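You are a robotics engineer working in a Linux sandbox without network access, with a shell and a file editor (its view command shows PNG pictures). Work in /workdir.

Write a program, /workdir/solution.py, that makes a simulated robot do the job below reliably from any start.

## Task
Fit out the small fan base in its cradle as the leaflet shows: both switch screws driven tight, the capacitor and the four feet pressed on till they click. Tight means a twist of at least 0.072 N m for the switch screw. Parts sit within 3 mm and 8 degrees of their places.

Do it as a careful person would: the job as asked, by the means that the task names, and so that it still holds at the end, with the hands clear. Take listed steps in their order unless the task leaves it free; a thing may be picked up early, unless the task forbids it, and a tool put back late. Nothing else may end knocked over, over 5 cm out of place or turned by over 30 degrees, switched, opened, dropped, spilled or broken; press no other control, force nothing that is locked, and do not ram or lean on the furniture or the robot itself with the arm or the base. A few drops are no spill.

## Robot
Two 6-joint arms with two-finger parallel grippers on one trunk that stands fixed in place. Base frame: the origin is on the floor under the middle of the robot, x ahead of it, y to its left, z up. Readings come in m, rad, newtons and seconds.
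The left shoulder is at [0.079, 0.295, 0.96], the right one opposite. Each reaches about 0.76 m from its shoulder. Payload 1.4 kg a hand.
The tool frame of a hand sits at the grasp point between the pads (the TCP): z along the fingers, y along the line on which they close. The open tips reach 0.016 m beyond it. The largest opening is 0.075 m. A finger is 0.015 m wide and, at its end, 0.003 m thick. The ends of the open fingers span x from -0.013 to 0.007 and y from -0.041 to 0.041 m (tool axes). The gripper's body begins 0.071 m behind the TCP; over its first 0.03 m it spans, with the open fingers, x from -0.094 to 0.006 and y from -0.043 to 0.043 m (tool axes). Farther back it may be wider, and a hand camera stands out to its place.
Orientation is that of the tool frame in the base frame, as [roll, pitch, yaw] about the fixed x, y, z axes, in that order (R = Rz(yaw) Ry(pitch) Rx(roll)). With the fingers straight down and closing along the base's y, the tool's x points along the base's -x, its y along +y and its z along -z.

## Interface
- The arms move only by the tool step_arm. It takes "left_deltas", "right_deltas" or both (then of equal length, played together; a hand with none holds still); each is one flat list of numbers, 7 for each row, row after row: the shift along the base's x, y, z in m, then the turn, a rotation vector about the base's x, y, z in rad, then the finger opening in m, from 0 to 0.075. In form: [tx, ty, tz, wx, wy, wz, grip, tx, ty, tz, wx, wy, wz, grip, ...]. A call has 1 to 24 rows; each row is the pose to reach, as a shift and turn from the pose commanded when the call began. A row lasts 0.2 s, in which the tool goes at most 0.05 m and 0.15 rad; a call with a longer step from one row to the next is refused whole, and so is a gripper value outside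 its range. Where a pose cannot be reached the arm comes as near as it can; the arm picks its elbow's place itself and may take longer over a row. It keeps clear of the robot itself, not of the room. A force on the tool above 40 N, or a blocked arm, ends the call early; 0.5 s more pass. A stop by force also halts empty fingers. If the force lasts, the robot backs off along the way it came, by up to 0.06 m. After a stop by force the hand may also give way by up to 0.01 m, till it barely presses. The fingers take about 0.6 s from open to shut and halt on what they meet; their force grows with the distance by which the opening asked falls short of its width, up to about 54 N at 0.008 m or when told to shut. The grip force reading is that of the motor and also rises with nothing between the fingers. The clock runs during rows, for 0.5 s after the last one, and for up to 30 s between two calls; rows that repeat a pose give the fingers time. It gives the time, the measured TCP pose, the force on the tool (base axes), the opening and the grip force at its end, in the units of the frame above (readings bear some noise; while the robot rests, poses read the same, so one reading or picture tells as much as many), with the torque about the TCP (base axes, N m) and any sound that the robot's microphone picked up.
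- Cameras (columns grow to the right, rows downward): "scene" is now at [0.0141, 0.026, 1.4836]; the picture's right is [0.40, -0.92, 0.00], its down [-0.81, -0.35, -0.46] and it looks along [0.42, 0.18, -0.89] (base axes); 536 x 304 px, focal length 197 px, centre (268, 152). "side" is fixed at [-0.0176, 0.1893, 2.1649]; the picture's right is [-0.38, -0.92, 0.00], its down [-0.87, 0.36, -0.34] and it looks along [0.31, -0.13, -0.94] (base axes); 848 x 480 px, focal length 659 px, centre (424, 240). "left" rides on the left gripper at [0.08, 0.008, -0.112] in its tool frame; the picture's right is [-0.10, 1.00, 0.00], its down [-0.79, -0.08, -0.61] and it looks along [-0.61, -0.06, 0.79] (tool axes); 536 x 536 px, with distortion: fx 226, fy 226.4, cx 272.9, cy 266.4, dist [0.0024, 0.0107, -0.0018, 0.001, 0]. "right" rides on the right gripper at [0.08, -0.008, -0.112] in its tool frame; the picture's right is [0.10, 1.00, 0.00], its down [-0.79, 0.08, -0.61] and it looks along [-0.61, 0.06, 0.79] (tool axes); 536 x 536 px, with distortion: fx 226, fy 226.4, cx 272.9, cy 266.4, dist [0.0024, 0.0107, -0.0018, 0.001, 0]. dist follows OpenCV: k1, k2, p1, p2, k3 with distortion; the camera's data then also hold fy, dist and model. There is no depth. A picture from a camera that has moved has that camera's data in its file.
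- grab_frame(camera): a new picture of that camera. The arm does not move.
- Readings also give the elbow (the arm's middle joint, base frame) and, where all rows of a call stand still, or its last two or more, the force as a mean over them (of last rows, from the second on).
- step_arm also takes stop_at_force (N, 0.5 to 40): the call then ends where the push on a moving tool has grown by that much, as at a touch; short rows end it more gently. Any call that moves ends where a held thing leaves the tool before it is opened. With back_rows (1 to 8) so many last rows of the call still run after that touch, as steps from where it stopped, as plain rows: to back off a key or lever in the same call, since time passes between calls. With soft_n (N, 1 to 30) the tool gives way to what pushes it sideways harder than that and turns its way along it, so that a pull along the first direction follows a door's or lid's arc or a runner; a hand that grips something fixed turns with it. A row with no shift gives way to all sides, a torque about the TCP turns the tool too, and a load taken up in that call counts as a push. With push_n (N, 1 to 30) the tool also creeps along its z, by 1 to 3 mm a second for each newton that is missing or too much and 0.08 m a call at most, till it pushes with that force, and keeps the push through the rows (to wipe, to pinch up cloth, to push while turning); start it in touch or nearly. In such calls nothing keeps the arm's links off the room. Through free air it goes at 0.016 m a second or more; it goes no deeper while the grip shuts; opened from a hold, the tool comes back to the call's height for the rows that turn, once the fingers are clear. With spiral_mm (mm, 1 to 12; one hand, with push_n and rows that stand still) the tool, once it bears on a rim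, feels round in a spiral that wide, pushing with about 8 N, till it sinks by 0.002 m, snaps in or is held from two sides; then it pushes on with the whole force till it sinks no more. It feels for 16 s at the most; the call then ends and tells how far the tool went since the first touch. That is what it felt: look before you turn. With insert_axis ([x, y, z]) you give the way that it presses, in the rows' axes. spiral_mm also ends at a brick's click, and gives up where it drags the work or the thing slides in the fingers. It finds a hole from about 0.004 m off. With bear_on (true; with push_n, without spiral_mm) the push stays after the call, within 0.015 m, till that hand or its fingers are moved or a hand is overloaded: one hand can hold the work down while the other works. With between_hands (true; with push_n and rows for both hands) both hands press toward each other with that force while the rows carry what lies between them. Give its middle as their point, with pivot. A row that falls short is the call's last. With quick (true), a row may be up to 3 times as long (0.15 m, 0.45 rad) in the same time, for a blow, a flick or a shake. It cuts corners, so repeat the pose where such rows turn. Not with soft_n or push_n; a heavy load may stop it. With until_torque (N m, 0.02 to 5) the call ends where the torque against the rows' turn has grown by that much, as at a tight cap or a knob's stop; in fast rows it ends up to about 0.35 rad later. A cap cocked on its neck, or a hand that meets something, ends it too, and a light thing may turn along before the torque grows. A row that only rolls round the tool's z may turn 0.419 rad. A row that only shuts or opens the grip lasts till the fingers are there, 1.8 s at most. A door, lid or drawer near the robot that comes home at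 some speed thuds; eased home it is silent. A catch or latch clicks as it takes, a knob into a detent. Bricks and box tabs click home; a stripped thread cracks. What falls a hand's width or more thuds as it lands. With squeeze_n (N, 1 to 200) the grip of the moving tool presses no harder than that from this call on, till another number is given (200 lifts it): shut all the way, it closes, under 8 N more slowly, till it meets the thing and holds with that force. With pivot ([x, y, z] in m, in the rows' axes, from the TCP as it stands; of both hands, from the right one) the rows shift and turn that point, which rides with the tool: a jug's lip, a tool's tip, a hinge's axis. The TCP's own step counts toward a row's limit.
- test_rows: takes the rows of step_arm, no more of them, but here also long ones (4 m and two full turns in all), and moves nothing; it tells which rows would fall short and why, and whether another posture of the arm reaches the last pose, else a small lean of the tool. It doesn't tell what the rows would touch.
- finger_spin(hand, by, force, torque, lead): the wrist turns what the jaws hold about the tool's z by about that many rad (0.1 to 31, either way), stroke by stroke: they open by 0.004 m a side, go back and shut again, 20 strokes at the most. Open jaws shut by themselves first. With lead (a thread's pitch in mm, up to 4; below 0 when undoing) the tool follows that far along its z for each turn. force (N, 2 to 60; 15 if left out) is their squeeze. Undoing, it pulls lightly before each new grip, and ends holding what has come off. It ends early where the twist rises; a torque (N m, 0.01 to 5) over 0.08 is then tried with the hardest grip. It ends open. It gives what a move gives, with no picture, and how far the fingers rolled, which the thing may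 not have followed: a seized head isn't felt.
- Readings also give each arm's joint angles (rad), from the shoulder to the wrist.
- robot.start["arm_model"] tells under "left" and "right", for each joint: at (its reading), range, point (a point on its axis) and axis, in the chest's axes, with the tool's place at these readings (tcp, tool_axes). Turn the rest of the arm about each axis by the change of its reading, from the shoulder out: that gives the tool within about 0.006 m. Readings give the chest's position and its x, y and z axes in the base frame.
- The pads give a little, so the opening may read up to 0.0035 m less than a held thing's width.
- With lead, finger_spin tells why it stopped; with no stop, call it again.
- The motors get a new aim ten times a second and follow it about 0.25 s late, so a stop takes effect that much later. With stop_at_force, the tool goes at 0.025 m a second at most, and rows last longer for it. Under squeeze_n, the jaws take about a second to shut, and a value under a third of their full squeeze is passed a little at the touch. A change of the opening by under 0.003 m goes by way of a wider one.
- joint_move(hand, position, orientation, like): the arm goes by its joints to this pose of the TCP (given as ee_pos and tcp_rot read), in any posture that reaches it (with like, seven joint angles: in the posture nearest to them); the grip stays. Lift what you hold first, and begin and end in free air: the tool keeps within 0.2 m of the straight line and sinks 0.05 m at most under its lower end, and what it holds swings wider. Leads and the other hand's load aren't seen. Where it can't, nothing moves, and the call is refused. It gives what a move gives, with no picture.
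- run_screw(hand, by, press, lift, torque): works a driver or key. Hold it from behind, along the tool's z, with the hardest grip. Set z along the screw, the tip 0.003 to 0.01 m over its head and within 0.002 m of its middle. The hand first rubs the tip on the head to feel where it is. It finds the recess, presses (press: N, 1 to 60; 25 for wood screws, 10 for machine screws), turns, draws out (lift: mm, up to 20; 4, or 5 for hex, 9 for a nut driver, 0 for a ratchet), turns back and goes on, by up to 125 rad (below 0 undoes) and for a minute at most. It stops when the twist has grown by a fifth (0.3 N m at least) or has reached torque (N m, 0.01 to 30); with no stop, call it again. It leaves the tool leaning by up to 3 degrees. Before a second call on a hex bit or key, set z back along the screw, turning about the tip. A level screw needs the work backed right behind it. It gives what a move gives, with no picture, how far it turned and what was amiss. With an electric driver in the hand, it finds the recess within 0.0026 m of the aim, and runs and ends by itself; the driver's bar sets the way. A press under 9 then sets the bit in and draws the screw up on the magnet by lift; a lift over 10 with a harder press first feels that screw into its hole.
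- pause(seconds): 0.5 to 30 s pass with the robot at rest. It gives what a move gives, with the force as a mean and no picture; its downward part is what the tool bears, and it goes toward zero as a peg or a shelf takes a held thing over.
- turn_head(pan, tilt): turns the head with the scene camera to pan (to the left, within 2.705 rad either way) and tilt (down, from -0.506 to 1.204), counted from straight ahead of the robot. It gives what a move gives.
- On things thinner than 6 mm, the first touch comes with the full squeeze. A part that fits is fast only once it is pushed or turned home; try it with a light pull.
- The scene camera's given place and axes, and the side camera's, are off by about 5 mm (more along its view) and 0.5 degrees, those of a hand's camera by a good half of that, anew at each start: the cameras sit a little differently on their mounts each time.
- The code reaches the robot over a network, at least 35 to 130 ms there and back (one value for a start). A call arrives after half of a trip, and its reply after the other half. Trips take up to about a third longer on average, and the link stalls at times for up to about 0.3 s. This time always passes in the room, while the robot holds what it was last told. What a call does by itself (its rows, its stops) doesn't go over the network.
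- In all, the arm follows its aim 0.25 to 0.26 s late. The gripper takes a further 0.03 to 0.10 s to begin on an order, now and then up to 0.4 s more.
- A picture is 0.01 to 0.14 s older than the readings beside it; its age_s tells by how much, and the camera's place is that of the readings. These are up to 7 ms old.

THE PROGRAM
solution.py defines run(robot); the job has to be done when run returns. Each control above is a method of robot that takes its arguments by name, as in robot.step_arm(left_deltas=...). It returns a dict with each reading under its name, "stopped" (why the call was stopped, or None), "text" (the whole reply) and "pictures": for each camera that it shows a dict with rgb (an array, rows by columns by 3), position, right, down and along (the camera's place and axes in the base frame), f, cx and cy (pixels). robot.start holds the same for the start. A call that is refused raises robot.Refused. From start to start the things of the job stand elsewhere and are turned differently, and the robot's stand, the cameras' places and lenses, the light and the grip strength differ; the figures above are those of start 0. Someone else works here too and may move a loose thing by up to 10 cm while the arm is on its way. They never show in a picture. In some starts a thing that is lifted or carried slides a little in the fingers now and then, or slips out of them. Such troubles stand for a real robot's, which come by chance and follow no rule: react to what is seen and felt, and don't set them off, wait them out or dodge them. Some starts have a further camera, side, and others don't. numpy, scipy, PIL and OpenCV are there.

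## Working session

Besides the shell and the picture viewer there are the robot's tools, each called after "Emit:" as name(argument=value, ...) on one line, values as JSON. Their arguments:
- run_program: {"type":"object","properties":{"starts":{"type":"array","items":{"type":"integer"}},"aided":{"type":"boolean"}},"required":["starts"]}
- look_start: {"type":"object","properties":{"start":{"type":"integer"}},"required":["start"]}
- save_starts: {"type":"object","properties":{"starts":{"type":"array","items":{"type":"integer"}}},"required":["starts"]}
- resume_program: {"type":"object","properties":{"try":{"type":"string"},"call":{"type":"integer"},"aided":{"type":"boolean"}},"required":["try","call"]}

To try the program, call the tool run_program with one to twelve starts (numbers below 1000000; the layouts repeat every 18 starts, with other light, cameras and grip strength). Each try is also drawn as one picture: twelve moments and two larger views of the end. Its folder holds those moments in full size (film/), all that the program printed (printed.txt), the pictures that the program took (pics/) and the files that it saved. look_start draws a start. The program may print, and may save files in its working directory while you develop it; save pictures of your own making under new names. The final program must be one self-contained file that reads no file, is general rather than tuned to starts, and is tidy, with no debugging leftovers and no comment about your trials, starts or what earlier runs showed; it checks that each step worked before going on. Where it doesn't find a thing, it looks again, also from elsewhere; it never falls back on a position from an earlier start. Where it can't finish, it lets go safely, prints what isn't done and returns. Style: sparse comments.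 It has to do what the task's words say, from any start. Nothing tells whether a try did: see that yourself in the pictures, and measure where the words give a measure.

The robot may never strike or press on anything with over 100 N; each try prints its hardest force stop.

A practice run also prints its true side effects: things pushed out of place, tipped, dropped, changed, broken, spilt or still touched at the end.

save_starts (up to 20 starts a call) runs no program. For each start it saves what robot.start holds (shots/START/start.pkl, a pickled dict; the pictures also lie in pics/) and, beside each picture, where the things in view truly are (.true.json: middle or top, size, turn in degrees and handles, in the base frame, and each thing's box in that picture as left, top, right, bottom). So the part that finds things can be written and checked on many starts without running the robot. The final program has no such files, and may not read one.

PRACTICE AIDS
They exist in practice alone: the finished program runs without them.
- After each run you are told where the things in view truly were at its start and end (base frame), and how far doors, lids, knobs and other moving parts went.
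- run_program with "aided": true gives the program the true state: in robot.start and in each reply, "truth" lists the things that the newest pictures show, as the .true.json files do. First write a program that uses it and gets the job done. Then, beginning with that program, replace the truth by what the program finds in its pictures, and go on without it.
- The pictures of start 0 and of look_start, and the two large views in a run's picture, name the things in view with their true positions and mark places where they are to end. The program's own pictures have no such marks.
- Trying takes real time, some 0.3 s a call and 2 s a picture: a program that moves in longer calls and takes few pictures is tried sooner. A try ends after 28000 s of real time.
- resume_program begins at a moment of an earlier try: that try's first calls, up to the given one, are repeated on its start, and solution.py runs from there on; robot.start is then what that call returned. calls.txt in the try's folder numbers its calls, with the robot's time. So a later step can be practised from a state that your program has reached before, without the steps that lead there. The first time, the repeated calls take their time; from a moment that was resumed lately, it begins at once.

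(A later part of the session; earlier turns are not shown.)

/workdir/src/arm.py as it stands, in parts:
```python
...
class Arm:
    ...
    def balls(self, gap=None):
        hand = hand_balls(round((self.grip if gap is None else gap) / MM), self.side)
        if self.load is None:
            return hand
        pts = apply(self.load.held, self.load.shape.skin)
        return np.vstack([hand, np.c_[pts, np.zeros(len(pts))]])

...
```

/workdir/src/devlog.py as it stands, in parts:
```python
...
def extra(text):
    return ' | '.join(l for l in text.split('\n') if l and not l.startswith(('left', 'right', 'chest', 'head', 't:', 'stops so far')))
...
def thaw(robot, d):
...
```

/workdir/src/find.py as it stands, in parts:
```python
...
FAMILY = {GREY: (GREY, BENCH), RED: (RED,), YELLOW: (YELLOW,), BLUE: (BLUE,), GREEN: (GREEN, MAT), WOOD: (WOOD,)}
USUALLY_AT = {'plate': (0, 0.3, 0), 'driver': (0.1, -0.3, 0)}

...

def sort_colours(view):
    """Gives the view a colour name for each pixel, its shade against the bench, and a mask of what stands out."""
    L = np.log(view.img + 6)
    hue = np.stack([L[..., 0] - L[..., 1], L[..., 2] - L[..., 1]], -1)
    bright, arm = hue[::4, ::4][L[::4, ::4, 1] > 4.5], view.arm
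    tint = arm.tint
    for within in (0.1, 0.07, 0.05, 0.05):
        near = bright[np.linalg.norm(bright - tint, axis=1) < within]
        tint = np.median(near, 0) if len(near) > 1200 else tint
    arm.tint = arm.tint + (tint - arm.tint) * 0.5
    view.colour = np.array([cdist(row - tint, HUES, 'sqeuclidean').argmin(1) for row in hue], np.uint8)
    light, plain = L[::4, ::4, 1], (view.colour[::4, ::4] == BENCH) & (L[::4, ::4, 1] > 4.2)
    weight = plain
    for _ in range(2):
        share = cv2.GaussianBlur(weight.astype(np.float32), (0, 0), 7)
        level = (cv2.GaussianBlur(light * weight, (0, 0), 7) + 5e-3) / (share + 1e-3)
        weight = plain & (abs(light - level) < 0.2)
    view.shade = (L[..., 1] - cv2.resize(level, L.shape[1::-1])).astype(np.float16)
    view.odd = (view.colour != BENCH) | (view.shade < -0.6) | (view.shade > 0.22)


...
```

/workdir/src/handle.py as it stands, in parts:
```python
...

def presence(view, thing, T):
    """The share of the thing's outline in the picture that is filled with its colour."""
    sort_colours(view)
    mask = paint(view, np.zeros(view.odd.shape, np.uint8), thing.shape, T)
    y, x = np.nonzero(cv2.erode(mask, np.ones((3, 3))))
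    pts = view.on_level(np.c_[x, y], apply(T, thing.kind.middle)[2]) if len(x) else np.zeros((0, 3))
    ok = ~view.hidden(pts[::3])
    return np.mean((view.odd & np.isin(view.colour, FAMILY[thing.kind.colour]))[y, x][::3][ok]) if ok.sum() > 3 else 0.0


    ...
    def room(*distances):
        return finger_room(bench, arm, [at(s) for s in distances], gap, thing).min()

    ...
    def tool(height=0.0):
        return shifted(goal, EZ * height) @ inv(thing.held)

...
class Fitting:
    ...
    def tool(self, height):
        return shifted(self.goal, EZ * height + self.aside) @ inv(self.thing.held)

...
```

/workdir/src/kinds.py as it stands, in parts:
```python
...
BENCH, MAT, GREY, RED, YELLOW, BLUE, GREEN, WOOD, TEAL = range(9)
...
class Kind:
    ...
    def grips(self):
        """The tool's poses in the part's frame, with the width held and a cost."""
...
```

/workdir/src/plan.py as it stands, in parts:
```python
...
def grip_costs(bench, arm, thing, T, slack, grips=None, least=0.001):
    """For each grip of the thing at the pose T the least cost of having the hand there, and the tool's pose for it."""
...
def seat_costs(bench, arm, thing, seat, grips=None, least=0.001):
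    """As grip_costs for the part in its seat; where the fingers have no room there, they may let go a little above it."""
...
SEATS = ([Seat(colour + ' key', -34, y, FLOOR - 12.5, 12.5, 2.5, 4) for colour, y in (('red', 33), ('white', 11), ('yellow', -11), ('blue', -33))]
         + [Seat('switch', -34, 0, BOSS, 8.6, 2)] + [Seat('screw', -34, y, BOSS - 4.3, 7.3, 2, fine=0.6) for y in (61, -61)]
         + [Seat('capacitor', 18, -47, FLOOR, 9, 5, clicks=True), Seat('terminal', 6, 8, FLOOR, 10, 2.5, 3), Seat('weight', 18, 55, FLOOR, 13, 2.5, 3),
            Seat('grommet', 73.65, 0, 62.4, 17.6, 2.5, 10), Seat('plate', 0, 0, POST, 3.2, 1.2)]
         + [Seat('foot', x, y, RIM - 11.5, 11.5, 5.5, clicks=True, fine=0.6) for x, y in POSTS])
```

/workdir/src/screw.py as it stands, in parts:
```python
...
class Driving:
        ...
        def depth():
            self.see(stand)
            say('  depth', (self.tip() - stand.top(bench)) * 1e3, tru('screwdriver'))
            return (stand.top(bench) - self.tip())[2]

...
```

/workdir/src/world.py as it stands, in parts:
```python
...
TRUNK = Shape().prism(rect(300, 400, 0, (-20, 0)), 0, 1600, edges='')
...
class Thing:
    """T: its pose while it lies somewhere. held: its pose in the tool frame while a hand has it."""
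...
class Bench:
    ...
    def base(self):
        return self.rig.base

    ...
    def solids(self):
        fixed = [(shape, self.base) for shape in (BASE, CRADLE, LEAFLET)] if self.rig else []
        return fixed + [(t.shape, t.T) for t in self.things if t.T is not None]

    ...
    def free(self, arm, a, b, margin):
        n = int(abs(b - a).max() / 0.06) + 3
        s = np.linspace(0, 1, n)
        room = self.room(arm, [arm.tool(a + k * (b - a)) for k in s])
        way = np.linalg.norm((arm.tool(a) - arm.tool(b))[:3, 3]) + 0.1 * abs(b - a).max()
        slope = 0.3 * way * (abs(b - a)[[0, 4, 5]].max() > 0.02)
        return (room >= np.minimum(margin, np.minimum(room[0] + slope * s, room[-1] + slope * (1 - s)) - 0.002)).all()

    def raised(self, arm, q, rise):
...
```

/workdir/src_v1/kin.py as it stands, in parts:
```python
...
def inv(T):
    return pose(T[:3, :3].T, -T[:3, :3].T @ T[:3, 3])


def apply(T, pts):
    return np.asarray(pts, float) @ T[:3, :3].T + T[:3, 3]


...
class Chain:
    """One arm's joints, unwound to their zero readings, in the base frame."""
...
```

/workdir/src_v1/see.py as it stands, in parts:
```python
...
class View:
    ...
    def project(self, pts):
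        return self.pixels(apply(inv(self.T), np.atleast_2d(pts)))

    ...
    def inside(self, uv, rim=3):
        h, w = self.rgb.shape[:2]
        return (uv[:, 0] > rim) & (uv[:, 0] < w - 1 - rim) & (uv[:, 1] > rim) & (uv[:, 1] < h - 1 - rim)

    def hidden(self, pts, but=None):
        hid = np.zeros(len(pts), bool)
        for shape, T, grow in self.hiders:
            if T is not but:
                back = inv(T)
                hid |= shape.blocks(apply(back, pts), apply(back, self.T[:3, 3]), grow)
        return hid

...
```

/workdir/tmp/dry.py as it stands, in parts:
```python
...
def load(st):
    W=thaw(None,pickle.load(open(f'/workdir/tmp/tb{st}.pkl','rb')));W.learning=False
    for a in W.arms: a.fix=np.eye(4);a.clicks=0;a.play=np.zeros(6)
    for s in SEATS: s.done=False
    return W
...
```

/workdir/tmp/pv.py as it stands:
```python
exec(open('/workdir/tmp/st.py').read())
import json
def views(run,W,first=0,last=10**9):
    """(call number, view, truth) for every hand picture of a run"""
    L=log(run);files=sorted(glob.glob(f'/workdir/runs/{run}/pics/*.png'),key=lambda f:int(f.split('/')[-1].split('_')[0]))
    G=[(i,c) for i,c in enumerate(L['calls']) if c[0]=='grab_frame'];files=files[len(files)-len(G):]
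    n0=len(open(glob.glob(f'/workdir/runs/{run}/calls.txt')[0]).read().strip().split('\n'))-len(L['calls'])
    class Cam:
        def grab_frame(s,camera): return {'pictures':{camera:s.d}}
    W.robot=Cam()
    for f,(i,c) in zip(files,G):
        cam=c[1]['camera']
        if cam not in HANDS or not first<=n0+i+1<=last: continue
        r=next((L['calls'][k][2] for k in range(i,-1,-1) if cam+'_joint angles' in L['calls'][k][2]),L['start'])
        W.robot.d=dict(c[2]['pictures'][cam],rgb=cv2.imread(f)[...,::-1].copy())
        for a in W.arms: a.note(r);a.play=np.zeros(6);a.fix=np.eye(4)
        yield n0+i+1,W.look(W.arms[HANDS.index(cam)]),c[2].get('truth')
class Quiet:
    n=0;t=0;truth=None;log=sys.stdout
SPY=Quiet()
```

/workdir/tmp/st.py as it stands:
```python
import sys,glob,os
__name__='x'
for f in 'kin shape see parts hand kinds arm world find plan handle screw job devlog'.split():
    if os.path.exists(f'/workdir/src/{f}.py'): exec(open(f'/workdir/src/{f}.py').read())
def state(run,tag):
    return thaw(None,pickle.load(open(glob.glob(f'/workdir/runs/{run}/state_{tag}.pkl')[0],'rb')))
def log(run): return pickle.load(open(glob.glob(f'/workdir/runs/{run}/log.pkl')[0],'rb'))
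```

```bash
cd /workdir && sed -n 14,145p runs/027_start5/log.txt | grep -v "block share" | cut -c1-200 | head -70; sed -n 238,256p runs/027_start5/log.txt | cut -c1-220
```

```text
66 121s CHECKPOINT survey
66 121s first right 56.0 0.1 [ 32.3 -27.7]
68 125s   sight share 0.84 n 69 lean [30.9 17.7] tip z 745.1 []
70 130s   sight share 0.79 n 94 lean [42.3 21.5] tip z 744.2 []
72 133s   sight share 0.87 n 97 lean [47.7 26.2] tip z 744.6 []
74 134s   sight share 0.86 n 96 lean [43.3 24.7] tip z 745.1 []
76 136s   sight share 0.85 n 96 lean [42.1 23.4] tip z 745.4 []
77 137s take driver right off 0.6 gap 20.8 []
80 139s   in hand share 0.75 [ 0.1  0.4  0.2  4.9  0.1 -0. ] grip [-1.9  0.  -0.   0.  10.1 -0. ] []
80 139s relay [-56.  -81.   76.8] left 63.0 0.1
96 151s  point 1.0 n 6 q2 1.66 [0.4 0.3 3.3]
99 155s   depth [ -1.   -0.2 -13.8] []
101 158s   depth [  1.6   1.  -14. ] []
104 163s stood deep 14.0 yaw off home 26 []
107 173s   sight share 0.94 n 64 lean [-154.4  -58.3] tip z 802.7 []
109 179s   sight share 0.89 n 128 lean [-137.   -56.4] tip z 803.2 [([0.551, -0.043, 0.868], -90.0, 9)]
111 180s   sight share 0.92 n 128 lean [-137.2  -57.9] tip z 803.0 [([0.551, -0.043, 0.868], -90.0, 9)]
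113 182s   sight share 0.92 n 128 lean [-136.6  -58.2] tip z 803.0 [([0.551, -0.043, 0.868], -90.0, 9)]
114 183s take driver left off 0.9 gap 21.1 [([0.553, -0.036, 0.868], -92.0, 8)]
117 185s   in hand share 0.80 [-0.   -0.48  0.08  0.36 -0.15 -0.  ] grip [-0.7  0.  -2.5 -0.   4.5 -0. ] [([0.549, -0.033, 0.89], -92.0, 7)]
117 185s relay back [-56.  -81.   76.8] right 56.0 0.1
133 196s  point 8.1 n 6 q2 1.61 [-6.6  4.  -1.3]
136 199s   depth [ -8.9   6.2 -23.7] [([0.55, -0.035, 0.859], -93.0, 0)]
138 202s   depth [ -3.    2.6 -39.7] [([0.55, -0.035, 0.844], -93.0, 4)]
140 204s   depth [  1.4  -1.  -39.7] [([0.553, -0.037, 0.844], -93.0, 2)]
143 210s stood deep 39.7 yaw off home 26 [([0.553, -0.037, 0.844], -93.0, 2)]
147 221s   sight share 0.75 n 52 lean [-37.8  28. ] tip z 777.0 []
149 226s   sight share 0.20 n 98 lean [-45.   38.1] tip z 777.6 [([0.553, -0.037, 0.844], -93.0, 2)]
151 228s   sight share 0.27 n 101 lean [-44.5  41.8] tip z 778.4 [([0.553, -0.037, 0.844], -93.0, 2)]
153 229s   sight share 0.27 n 100 lean [-34.4  16.1] tip z 777.5 [([0.553, -0.037, 0.844], -93.0, 2)]
155 231s   sight share 0.25 n 99 lean [-45.3  35.2] tip z 777.9 [([0.553, -0.037, 0.844], -93.0, 2)]
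157 232s   sight share 0.19 n 99 lean [-50.4  47.9] tip z 777.5 [([0.553, -0.037, 0.844], -93.0, 2)]
159 234s   sight share 0.25 n 100 lean [-39.5  36.7] tip z 778.7 [([0.553, -0.037, 0.844], -93.0, 2)]
161 235s   sight share 0.23 n 100 lean [-36.5  26.8] tip z 778.0 [([0.553, -0.037, 0.844], -93.0, 2)]
162 237s take driver right off 0.4 gap 21.1 [([0.553, -0.043, 0.844], -92.0, 5)]
165 239s   slide 0.0015
165 239s   in hand share 0.71 [ 0.   1.5 -0.1 12.7  0.2  0. ] grip [ 1.1  0.   0.8  0.  -3.9  0. ] [([0.55, -0.044, 0.896], -92.0, 5)]
181 251s  point 1.5 n 6 q2 0.92 [-0.3 -0.   3.4]
184 255s   depth [ 7.8  0.9 -0.8] [([0.729, -0.273, 0.851], -116.0, 5)]
194 262s  point 0.8 n 4 q2 0.95 [ 1.3 -0.1  3.9]
197 265s   depth [ 7.   0.  -0.9] [([0.729, -0.274, 0.851], -116.0, 5)]
205 270s  point 1.0 n 3 q2 0.95 [ 0.3 -0.1  3.5]
208 274s   depth [ 4.6  0.2 -0.2] [([0.727, -0.274, 0.851], -116.0, 5)]
222 284s  point 2.2 n 6 q2 0.93 [-1.2 -0.3  2.4]
225 287s   depth [ 5.6  4.1 -0.5] [([0.729, -0.272, 0.851], -115.0, 5)]
239 297s  point 0.9 n 6 q2 0.92 [0.7 0.2 3.5]
242 300s   depth [ 9.4 -1.8 -0.7] [([0.731, -0.276, 0.851], -116.0, 5)]
256 310s  point 0.5 n 6 q2 0.90 [1.1 0.3 4.2]
259 314s   depth [13.6  1.9 -4. ] [([0.734, -0.273, 0.848], -115.0, 6)]
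273 323s  point 1.2 n 6 q2 0.97 [ 1.  -0.   4.4]
276 327s   depth [ 6.4  0.3 -0.5] [([0.721, -0.275, 0.851], -115.0, 5)]
288 335s  point 0.4 n 5 q2 0.97 [ 1.4 -0.   5.7]
291 339s   depth [10.6  0.4 -0.9] [([0.726, -0.275, 0.851], -115.0, 7)]
305 348s  point 1.2 n 6 q2 1.03 [0.7 0.3 3.4]
308 352s   depth [ 0.13  0.47 -0.58] [([0.715, -0.275, 0.851], -114.0, 6)]
309 353s EXC the driver does not go into its stand
311 359s   !! step_arm heard: thud, thud
311 359s STEP R real 370 s
311 359s CHECKPOINT R
607 633s set down [-0.9  1.9 -0.5] [0.41 0.04 0.75] [([0.404, 0.044, 0.752], 122.0, 0)]
607 633s move foot right cost 5.1 tilt [11.9 12. ] 0 0.0
610 644s confirm foot share 0.05 presence 0.00 base 0.00 [ 2.4 -3.9  0. ]
610 644s search [] missing ['foot']
612 646s search [('foot', 3, 5.7)] missing []
614 649s search [] missing ['foot']
616 651s search [('foot', 3, 6.9)] missing []
618 653s search [('foot', 3, 17.9)] missing []
618 653s move foot left cost 6.8 tilt [47.9 42. ] 2 0.0
622 674s confirm foot share 0.97 presence 0.97 base 0.00 [ 0.4 -3.5 -0.4]
633 682s take foot left q2 1.05 slack 16 room 6 off 0.8 n 3 [ 0.7 -0.   0.5  0.  -2.4  1. ] gap 18.5 of 20.0 share 0.83 base 0.00
635 683s gauge share 1.00 was 0.90 n 51 moved 0.6 base 0.00 [-0.4 -0.2  0.1 -4.3 -2.2  4.9]
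643 697s set down [-0.5 -0.6  4.5] [0.44 0.25 0.75] [([0.441, 0.249, 0.75], 1.0, 90)]
643 697s move foot left cost 2.8 tilt [42. 48.] None 0.0
646 706s confirm foot share 0.90 presence 0.98 base 0.00 [ 2.1 -0.6 -0.3]
682 729s take foot left q2 1.60 slack 24 room 7 off 23.6 n 16 [ 16.3 -10.8 -16.9  25.5  93.9  46.6] gap 44.2 of 20.0 share 0.84 base 0.89
684 732s move foot left cost 2.8 tilt [41.9 48. ] None 0.0
686 735s confirm foot share 0.94 presence 0.98 base 0.74 [ 0.32  0.18 -0.41]
718 755s take foot left q2 1.63 slack 24 room 6 off 6.6 n 14 [ 3.4 -2.1 -6.1 -7.6 16.9 -0.1] gap 44.2 of 20.0 share 0.87 base 0.00
```

```bash
cd /workdir && tail -4 src/find.py; cat > tmp/v2.py <<'EOF'
exec(open('/workdir/tmp/pv.py').read())
W=state('027_start27','6');a=W.arms[0];T=a.tool();print(a.q,apply(inv(W.base),T[:3,3])*1e3,(inv(W.base)@T)[:3,:3].round(2),a.grip)
print('room',W.room(a,T))
for shape,S in W.solids()+[(TRUNK,np.eye(4))]:
    b=a.balls();d=(shape.depth(apply(inv(S)@T,b[:,:3]))-b[:,3]);
    if d.min()<0.04: print(len(shape.solids),round(d.min()*1e3),b[d.argmin()]*1e3)
for r in (0.04,0.08,0.14):
    q=W.raised(a,a.q,r);print(r,q,W.room(a,a.tool(q)),W.free(a,a.q,q,0.025))
L=log('027_start9');np.set_printoptions(precision=2)
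ch=Chain(L['start'],'left')
for i,c in list(enumerate(L['calls']))[40:]:
    if c[0]!='grab_frame': print(i+1,c[0],len(c[1].get('left_deltas',[]))//7,c[2]['left_joint angles'],c[2]['left_ee_pos'],c[2]['stopped'],extra(c[2]['text'])[:200])
print(ch.lo,ch.hi)
EOF
python tmp/v2.py; cat src/kin.py | sed -n 75,140p
```

```text
    for s in search(bench, {name: NUMBER.get(name, 1) for name in KINDS}, views):
        bench.things.append(Thing(s.name, s.T, s.rest))
    bench.clutter = Clutter(bench.base, [(view, screened(bench, view, True)) for view in views])
    bench.ceiling, bench.front = TABLE, min(apply(inv(bench.base), t.at)[0] for t in bench.things)
def adjoint(T):
    R = T[:3, :3]
    return np.block([[R, np.cross(T[:3, 3], R.T).T], [np.zeros((3, 3)), R]])


class Chain:
    """One arm's joints, unwound to their zero readings, in the base frame."""

    def __init__(self, start, hand):
        m = start['arm_model'][hand]
        keep = [0, 1, 3, 4, 5, 6]
        P = np.array(m['point'], float)[keep]
        A = np.array(m['axis'], float)[keep]
        T = pose(np.array(m['tool_axes'], float).T, m['tcp'])
        for i, a in enumerate(np.array(m['at'])[keep]):
            R = rot(-unit(A[i]) * a)
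            M = pose(R, P[i] - R @ P[i])
            P[i + 1:], A[i + 1:], T = apply(M, P[i + 1:]), A[i + 1:] @ R.T, M @ T
        up = np.array([0, 0, round(start['chest position'][2], 3)])
        self.P, self.A = np.round(P, 3) + up, np.round(A)
        self.home = pose(np.round(T[:3, :3]), np.round(T[:3, 3], 4) + up)
        self.lo, self.hi = np.array(m['range'], float)[keep].T
        self.side = 1 if hand == 'left' else -1
        self.wrist = np.array([self.P[3, 0], self.P[0, 1], self.P[4, 2]])
        self.wrist_in_tool = apply(inv(self.home), self.wrist)

    def frames(self, q):
        M, out = np.eye(4), []
        for p, a, x in zip(self.P, self.A, q):
            R = rot(a * x)
            M = M @ pose(R, p - R @ p)
            out.append(M)
        return out

    def fk(self, q):
        return self.frames(q)[-1] @ self.home

    def jacobian(self, q):
        F = self.frames(q)
        tip = (F[-1] @ self.home)[:3, 3]
        ax = np.array([M[:3, :3] @ a for M, a in zip(F, self.A)])
        at = np.array([apply(M, p) for M, p in zip(F, self.P)])
        return np.vstack([np.cross(ax, tip - at).T, ax.T])

    def ik(self, T):
        """Elbow-up joint angles for tool poses, and the room left to the nearest limit (below 0: out of reach)."""
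        R = T[..., :3, :3]
        W = R @ self.wrist_in_tool + T[..., :3, 3] - self.P[0]
        az = np.arctan2(W[..., 1], W[..., 0])
        cos, sin = np.cos(az)[..., None], np.sin(az)[..., None]
        ahead, aside, up = cos * R[..., 0, :] + sin * R[..., 1, :], cos * R[..., 1, :] - sin * R[..., 0, :], R[..., 2, :]
        pitch = np.arctan2(ahead[..., 2], up[..., 2]) % (2 * math.pi)
        upper, fore = self.P[2] - self.P[1], self.P[3] - self.P[2]
        a, b, c = upper[2], math.hypot(fore[0], fore[2]), self.P[4, 2] - self.P[3, 2]
        r = np.hypot(W[..., 0], W[..., 1]) - (self.P[1, 0] - self.P[0, 0]) - c * np.sin(pitch)
        h = W[..., 2] + self.P[0, 2] - self.P[1, 2] - c * np.cos(pitch)
        d = np.hypot(r, h)
        bend = np.arccos(np.clip((d * d - a * a - b * b) / (2 * a * b), -1, 1))
        shoulder = np.arctan2(r, h) - np.arctan2(b * np.sin(bend), a + b * np.cos(bend))
        elbow = bend - math.atan2(fore[0], fore[2])
        S = (np.cos(pitch)[..., None] * ahead - np.sin(pitch)[..., None] * up) @ self.home[:3, :3].T
        swing = np.arccos(np.clip(-self.side * aside[..., 2], -1, 1))
        q = np.stack([az * self.A[0, 2], shoulder, elbow, pitch - shoulder - elbow, swing, np.arctan2(S[..., 2], S[..., 0])], -1)
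        return q, np.minimum(np.minimum(q - self.lo, self.hi - q).min(-1), (a + b - d) * 20)Traceback (most recent call last):
  File "/workdir/tmp/v2.py", line 2, in <module>
    W=state('027_start27','6');a=W.arms[0];T=a.tool();print(a.q,apply(inv(W.base),T[:3,3])*1e3,(inv(W.base)@T)[:3,:3].round(2),a.grip)
  File "<string>", line 6, in state
IndexError: list index out of range
```

```bash
cd /workdir && sed -i "s/W=state('027_start27','6');a=W.arms\[0\];/W=state('027_start27','5');a=W.arms[0];a.note([c[2] for c in log('027_start27')['calls'] if c[0]=='step_arm'][-1]);a.grip=0;/" tmp/v2.py; python tmp/v2.py
```

```text
[-0.8  1.   1.1  1.   1.4  1.5] [135.  -14.4  54.3] [[ 0.  -1.   0. ]
 [-1.  -0.  -0.2]
 [ 0.2 -0.  -1. ]] 0
room [0.]
26 33 [-84.  33. -80.  10.]
16 33 [  6.   10.6 -18.    0. ]
1 15 [  86.    8. -120.   18.]
3 22 [-4.3  2.5 16.   0. ]
0.04 [-0.8  1.   1.   1.1  1.4  1.5] [-0.] True
0.08 [-0.8  0.9  0.9  1.2  1.4  1.5] [-0.] False
0.14 [-0.8  1.   0.6  1.5  1.4  1.5] [0.] False
41 step_arm 0 [-0.958, -0.103, 0.0, 1.524, 1.204, 1.564, -0.005] [0.2368, 0.5502, 1.088] None 
43 step_arm 18 [-0.038, 0.852, 0.0, 0.805, 0.908, 1.689, -1.161] [0.6384, 0.3823, 0.9665] None 
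44 joint_move 0 [-0.038, 0.855, 0.0, 0.796, 0.913, 1.691, -1.164] [0.6391, 0.3819, 0.9677] None 
45 step_arm 2 [-0.037, 0.853, 0.0, 0.803, 0.909, 1.691, -1.164] [0.6388, 0.3808, 0.9666] None 
46 joint_move 0 [-0.037, 0.853, 0.0, 0.799, 0.911, 1.691, -1.164] [0.6388, 0.3813, 0.967] None 
47 step_arm 2 [-0.037, 0.853, 0.0, 0.801, 0.909, 1.689, -1.164] [0.6388, 0.3808, 0.9668] None 
48 joint_move 0 [-0.037, 0.853, 0.0, 0.799, 0.911, 1.691, -1.164] [0.6388, 0.3813, 0.967] None 
[-2.58 -1.54  0.03 -1.54  0.03 -2.06] [3.02 2.06 3.05 1.54 3.11 2.06]
```

```bash
cd /workdir && ls runs | tr '\n' ' '; python - <<'EOF'
s=open('src/find.py').read()
a=s.index("    bright, arm = hue[::4, ::4]");b=s.index("    view.colour = np.array(")
s=s[:a]+'''    arm, (x, y) = view.arm, np.round(view.project(view.floor)).astype(int).T
    bare = hue[y, x][L[y, x, 1] > 3.8]
    tint = arm.tint = np.median(bare, 0) if len(bare) > 60 else arm.tint
'''+s[b:]
s=s.replace("(L[::4, ::4, 1] > 4.2)","(L[::4, ::4, 1] > 3.6)")
s=s.replace('''def sort_colours(view):
    """Gives the view a colour name for each pixel, its shade against the bench, and a mask of what stands out."""
''','''def sort_colours(bench, view):
    """Gives the view a colour name for each pixel, its shade against the bench, and a mask of what stands out."""
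    top = apply(bench.base, BENCH_TOP)
    top = top[view.inside(view.project(top)) & (apply(inv(view.T), top)[:, 2] > 0.02)]
''').replace("np.round(view.project(view.floor))","np.round(view.project(top[~view.hidden(top)]))")
s=s.replace("USUALLY_AT =","BENCH_TOP = np.array([(x, y, 0) for x in np.arange(-0.18, 0.14, 0.008) for y in np.arange(-0.32, 0.32, 0.008)])\nUSUALLY_AT =")
s=s.replace("sort_colours(view)\n    hands","sort_colours(bench, view)\n    hands")
open('src/find.py','w').write(s)
s=open('src/handle.py').read()
s=s.replace("def presence(view, thing, T):","def presence(bench, view, thing, T):").replace("    sort_colours(view)\n","    sort_colours(bench, view)\n")
open('src/handle.py','w').write(s)
EOF
cat > tmp/v1.py <<'EOF'
exec(open('/workdir/tmp/pv.py').read())
PAL=np.array([(235,225,200),(90,160,120),(128,128,128),(255,0,0),(255,255,0),(0,0,255),(0,255,0),(150,90,30),(0,200,200)],np.uint8)
def cls(v):
    c=PAL[v.colour].copy();c[(v.colour==BENCH)&v.odd]=(255,0,255);return c
ims=[]
for r,ks in (('027_start20',(5,6,8)),('027_start10',(4,5,12)),('027_start32',(5,6,8))):
    W=state(r,'survey');W.things=[];V=[v for _,v,_ in views(r,W,0,40)]
    for k in ks: sort_colours(W,V[k]);print(r,k,V[k].arm.tint*100)
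    ims.append(np.hstack([x[:330][::-1,::-1,::-1] for k in ks for x in (V[k].rgb,cls(V[k]))]))
cv2.imwrite('tmp/v.png',np.vstack([h for i in ims for h in ((i[:,:1608]),(i[:,1608:]))]))
EOF
python tmp/v1.py
```

```text
002_start1 003_start0 004_start9 005_start14 005_start16 005_start5 005_start9 006_start14 006_start16 006_start2 006_start3 006_start9 007_start3 008_start0 008_start1 008_start2 008_start3 008_start4 008_start5 008_start6 008_start7 008_start8 009_start10 009_start11 009_start12 009_start13 009_start14 009_start15 009_start16 009_start17 009_start9 010_start9 011_start9 012_start14 012_start17 012_start2 012_start26 012_start27 012_start3 012_start32 012_start35 012_start38 012_start41 012_start48 012_start50 013_start0 013_start1 013_start10 013_start3 013_start6 013_start9 014_start0 014_start1 014_start2 014_start3 014_start4 014_start5 014_start6 014_start7 015_start0 016_start0 016_start1 016_start20 016_start21 017_start14 017_start17 017_start2 017_start20 017_start26 017_start32 017_start35 017_start38 017_start50 017_start8 018_start12 018_start14 018_start2 018_start20 018_start32 019_start104 019_start14 019_start32 019_start50 019_start68 019_start86 020_start2 021_start2 022_start2 023_start2 024_start2 025_start2 026_start2 027_start0 027_start10 027_start14 027_start17 027_start2 027_start20 027_start24 027_start27 027_start32 027_start5 027_start6 027_start9 028_start32 027_start20 5 [ -5.5 -12.5]
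027_start20 6 [ -6.1 -11.7]
027_start20 8 [ -6.3 -10.7]
027_start10 4 [ 19.  -31.1]
027_start10 5 [ 19.3 -31.8]
027_start10 12 [ 15.6 -28.2]
027_start32 5 [ 12.1 -20.2]
027_start32 6 [ 12.  -20.1]
027_start32 8 [ 12.6 -20.3]
```

View /workdir/tmp/v.png

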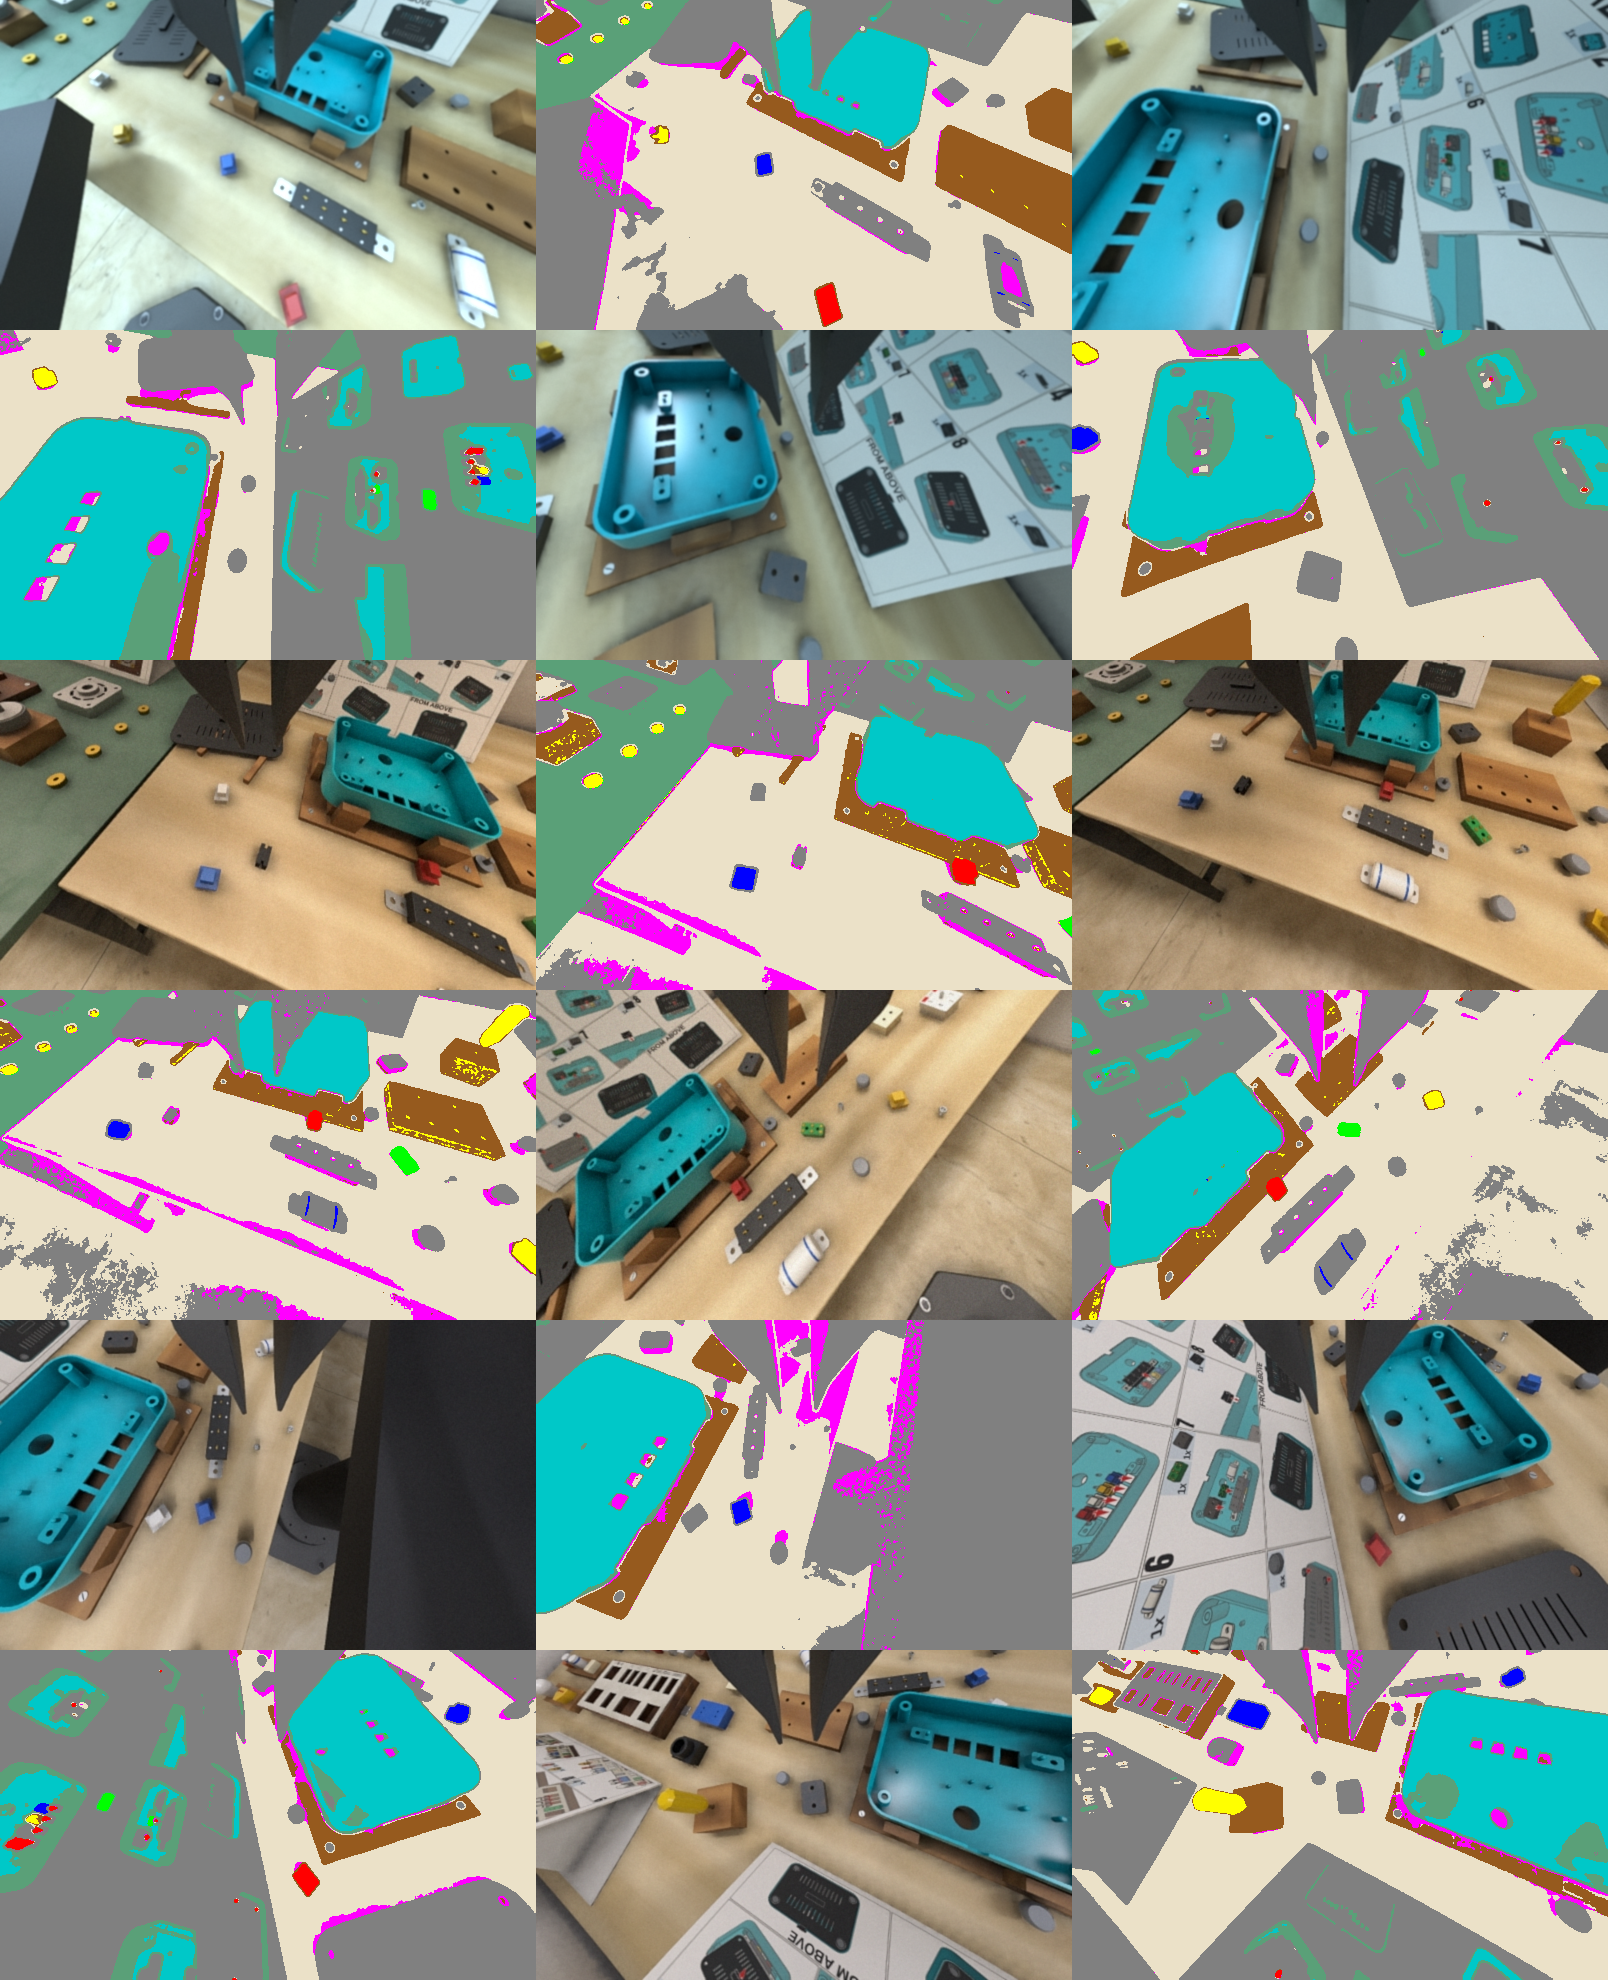

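```bash
cd /workdir && cat tmp/g3.py; cat > tmp/g4.py <<'EOF'
import sys;args=sys.argv[1:];sys.argv=sys.argv[:1]
exec(open('/workdir/tmp/dry.py').read())
for st in map(int,args):
    W=load(st);W.clutter=None;out=[]
    for t in W.things:
        if 'block' in t.name or t.name=='driver': continue
        c=[(grip_costs(W,a,t,t.T,0.009)[0]+t.kind.grips[2]).min() for a in W.arms]
        if min(c)>5: out.append('%s%s %s %.1f'%(t.name,t.rest or '',(apply(inv(W.base),t.at)[:2]*1e3).round().astype(int).tolist(),min(c)))
    loose=W.things;seat=[];W.things=[t for t in loose if 'block' in t.name]
    for s in SEATS:
        t=Thing(s.name,None,0)
        c=min((seat_costs(W,a,t,s)[0]+t.kind.grips[2]).min() for a in W.arms)
        if c>5: seat.append('%s %.1f'%(s.name,c))
        t.T=W.base@s.T;W.things.append(t)
    print(st,(W.base[:2,3]*1e3).round(),'; '.join(out),' || seats','; '.join(seat),flush=True)
EOF
(python tmp/g4.py 0 1 2 3 4 5 6 7 8 > tmp/o1 &  python tmp/g4.py 9 10 11 12 13 14 15 16 17 > tmp/o2; wait); cat tmp/o1 tmp/o2
```

```text
exec(open('tmp/st.py').read())
def tb(st): return thaw(None,pickle.load(open(f'tmp/tb{st}.pkl','rb')))
HARD=[(0,130,-111),(1,96,129),(3,103,-64),(4,131,112),(4,116,-64),(5,124,-154),(7,124,-149),(7,69,-154),(8,87,-172),(11,121,-12),(12,109,72),(13,98,138),(13,106,-162),(13,107,-47),(15,120,-20),(16,137,-51)]
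rng=np.random.default_rng(0)
for st,x,y in HARD:
    W=tb(st);W.clutter=None;t=min(W.things,key=lambda t:np.linalg.norm(apply(inv(W.base),t.at)[:2]*1e3-(x,y)));W.things=[t]
    pts=apply(t.T,t.shape.hull);top=pts[:,2].max();res=[]
    for a in W.arms:
        n=150000;u=rng.uniform
        head=math.atan2(*(t.at-a.root)[1::-1])
        ang=np.c_[head+u(-2.6,2.6,n),u(-1.2,1.2,n),u(-0.9,0.9,n)]
        R=Rotation.from_euler('ZYX',ang).as_matrix()@DOWN
        point=np.r_[t.at[:2],top-0.003]+(u(-1,1,(n,3))*(1,1,0))*(0.001 if t.name=='screw' else 0.004)
        T=np.tile(np.eye(4),(n,1,1));T[:,:3,:3]=R;T[:,:3,3]=point-R@np.array([0.0,0,0.0135])
        q,room=a.reach(T);ok=np.nonzero(room>0.01)[0]
        ok=ok[np.argsort(abs(ang[ok,2]))][:6000]
        if not len(ok): res.append('out');continue
        hi=pts[pts[:,2]>top-0.012];w=np.ptp(R[ok][:,:,1]@hi.T,axis=1)*1e3;cl=np.zeros(len(ok))
        for g in np.unique(np.ceil(w/3)*3):
            m=np.ceil(w/3)*3==g;cl[m]=W.room(a,T[ok[m]],hand_balls(int(g)+4,a.side),but=t,alone=True)
        good=ok[cl>0.002]
        if len(good):
            k=good[0];res.append('roll %.0f lean %.0f yaw %.0f q2 %.2f (%d; best clear %.0f)'%(*np.degrees([ang[k,2],-ang[k,1],wrap(ang[k,0]-head)]),q[k,2],len(good),cl.max()*1e3))
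        else: res.append('clear %.1f'%(cl.max()*1e3))
    print(st,t.name,(x,y),res,flush=True)
0 [562. 143.] screw [130, -111] inf  || seats 
1 [560. 136.] grommet [96, 129] inf  || seats 
2 [446. 427.]   || seats 
3 [525. 134.] foot [103, -64] inf  || seats 
4 [527. 126.] red key [131, 112] inf; yellow key [116, -64] inf  || seats 
5 [613.  42.] terminal [124, -154] inf  || seats grommet 5.8
6 [514. 201.]   || seats 
7 [605. 143.] foot [124, -149] inf; foot1 [69, -154] inf  || seats 
8 [564. 134.]   || seats 
9 [360. 495.] yellow key [-103, -40] inf  || seats 
10 [624.  82.]   || seats blue key inf
11 [520. 181.]   || seats 
12 [522.  84.] blue key [109, 72] inf  || seats 
13 [607. 135.] yellow key [98, 138] inf; weight [106, -162] inf; screw [107, -47] inf  || seats 
14 [451. 143.]   || seats 
15 [566. 141.] weight [120, -20] inf  || seats 
16 [528.  37.] screw [137, -51] inf  || seats 
17 [561.  43.]   || seats 
```

```bash
cd /workdir && sed -i 's/^HARD=.*/HARD=[(0,130,-111),(1,96,129),(3,103,-64),(4,131,112),(4,116,-64),(5,124,-154),(7,124,-149),(7,69,-154),(9,-103,-40),(12,109,72),(13,98,138),(13,106,-162),(13,107,-47),(15,120,-20),(16,137,-51)]/' tmp/g3.py && time python tmp/g3.py; cat > tmp/v3.py <<'EOF'
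import sys;sys.argv=sys.argv[:1]
exec(open('/workdir/tmp/top.py').read())
ims=[]
for st in (0,1,3,4,5,7,9,12,13,15,16,10):
    W=thaw(None,pickle.load(open(f'tmp/tb{st}.pkl','rb')));W.clutter=None
    im=top(W,'L%d base %s'%(st,(W.base[:2,3]*1e3).round()));ims.append(im[:480,60:740])
cv2.imwrite('tmp/top.png',np.vstack([np.hstack(ims[i:i+3]) for i in range(0,12,3)]))
EOF
python tmp/v3.py
```

```text
Traceback (most recent call last):
  File "/workdir/tmp/g3.py", line 15, in <module>
    q,room=a.reach(T);ok=np.nonzero(room>0.01)[0]
           ~~~~~~~^^^
  File "<string>", line 78, in reach
AttributeError: 'Arm' object has no attribute 'fix'

real	0m0.763s
user	0m0.877s
sys	0m0.071s
```

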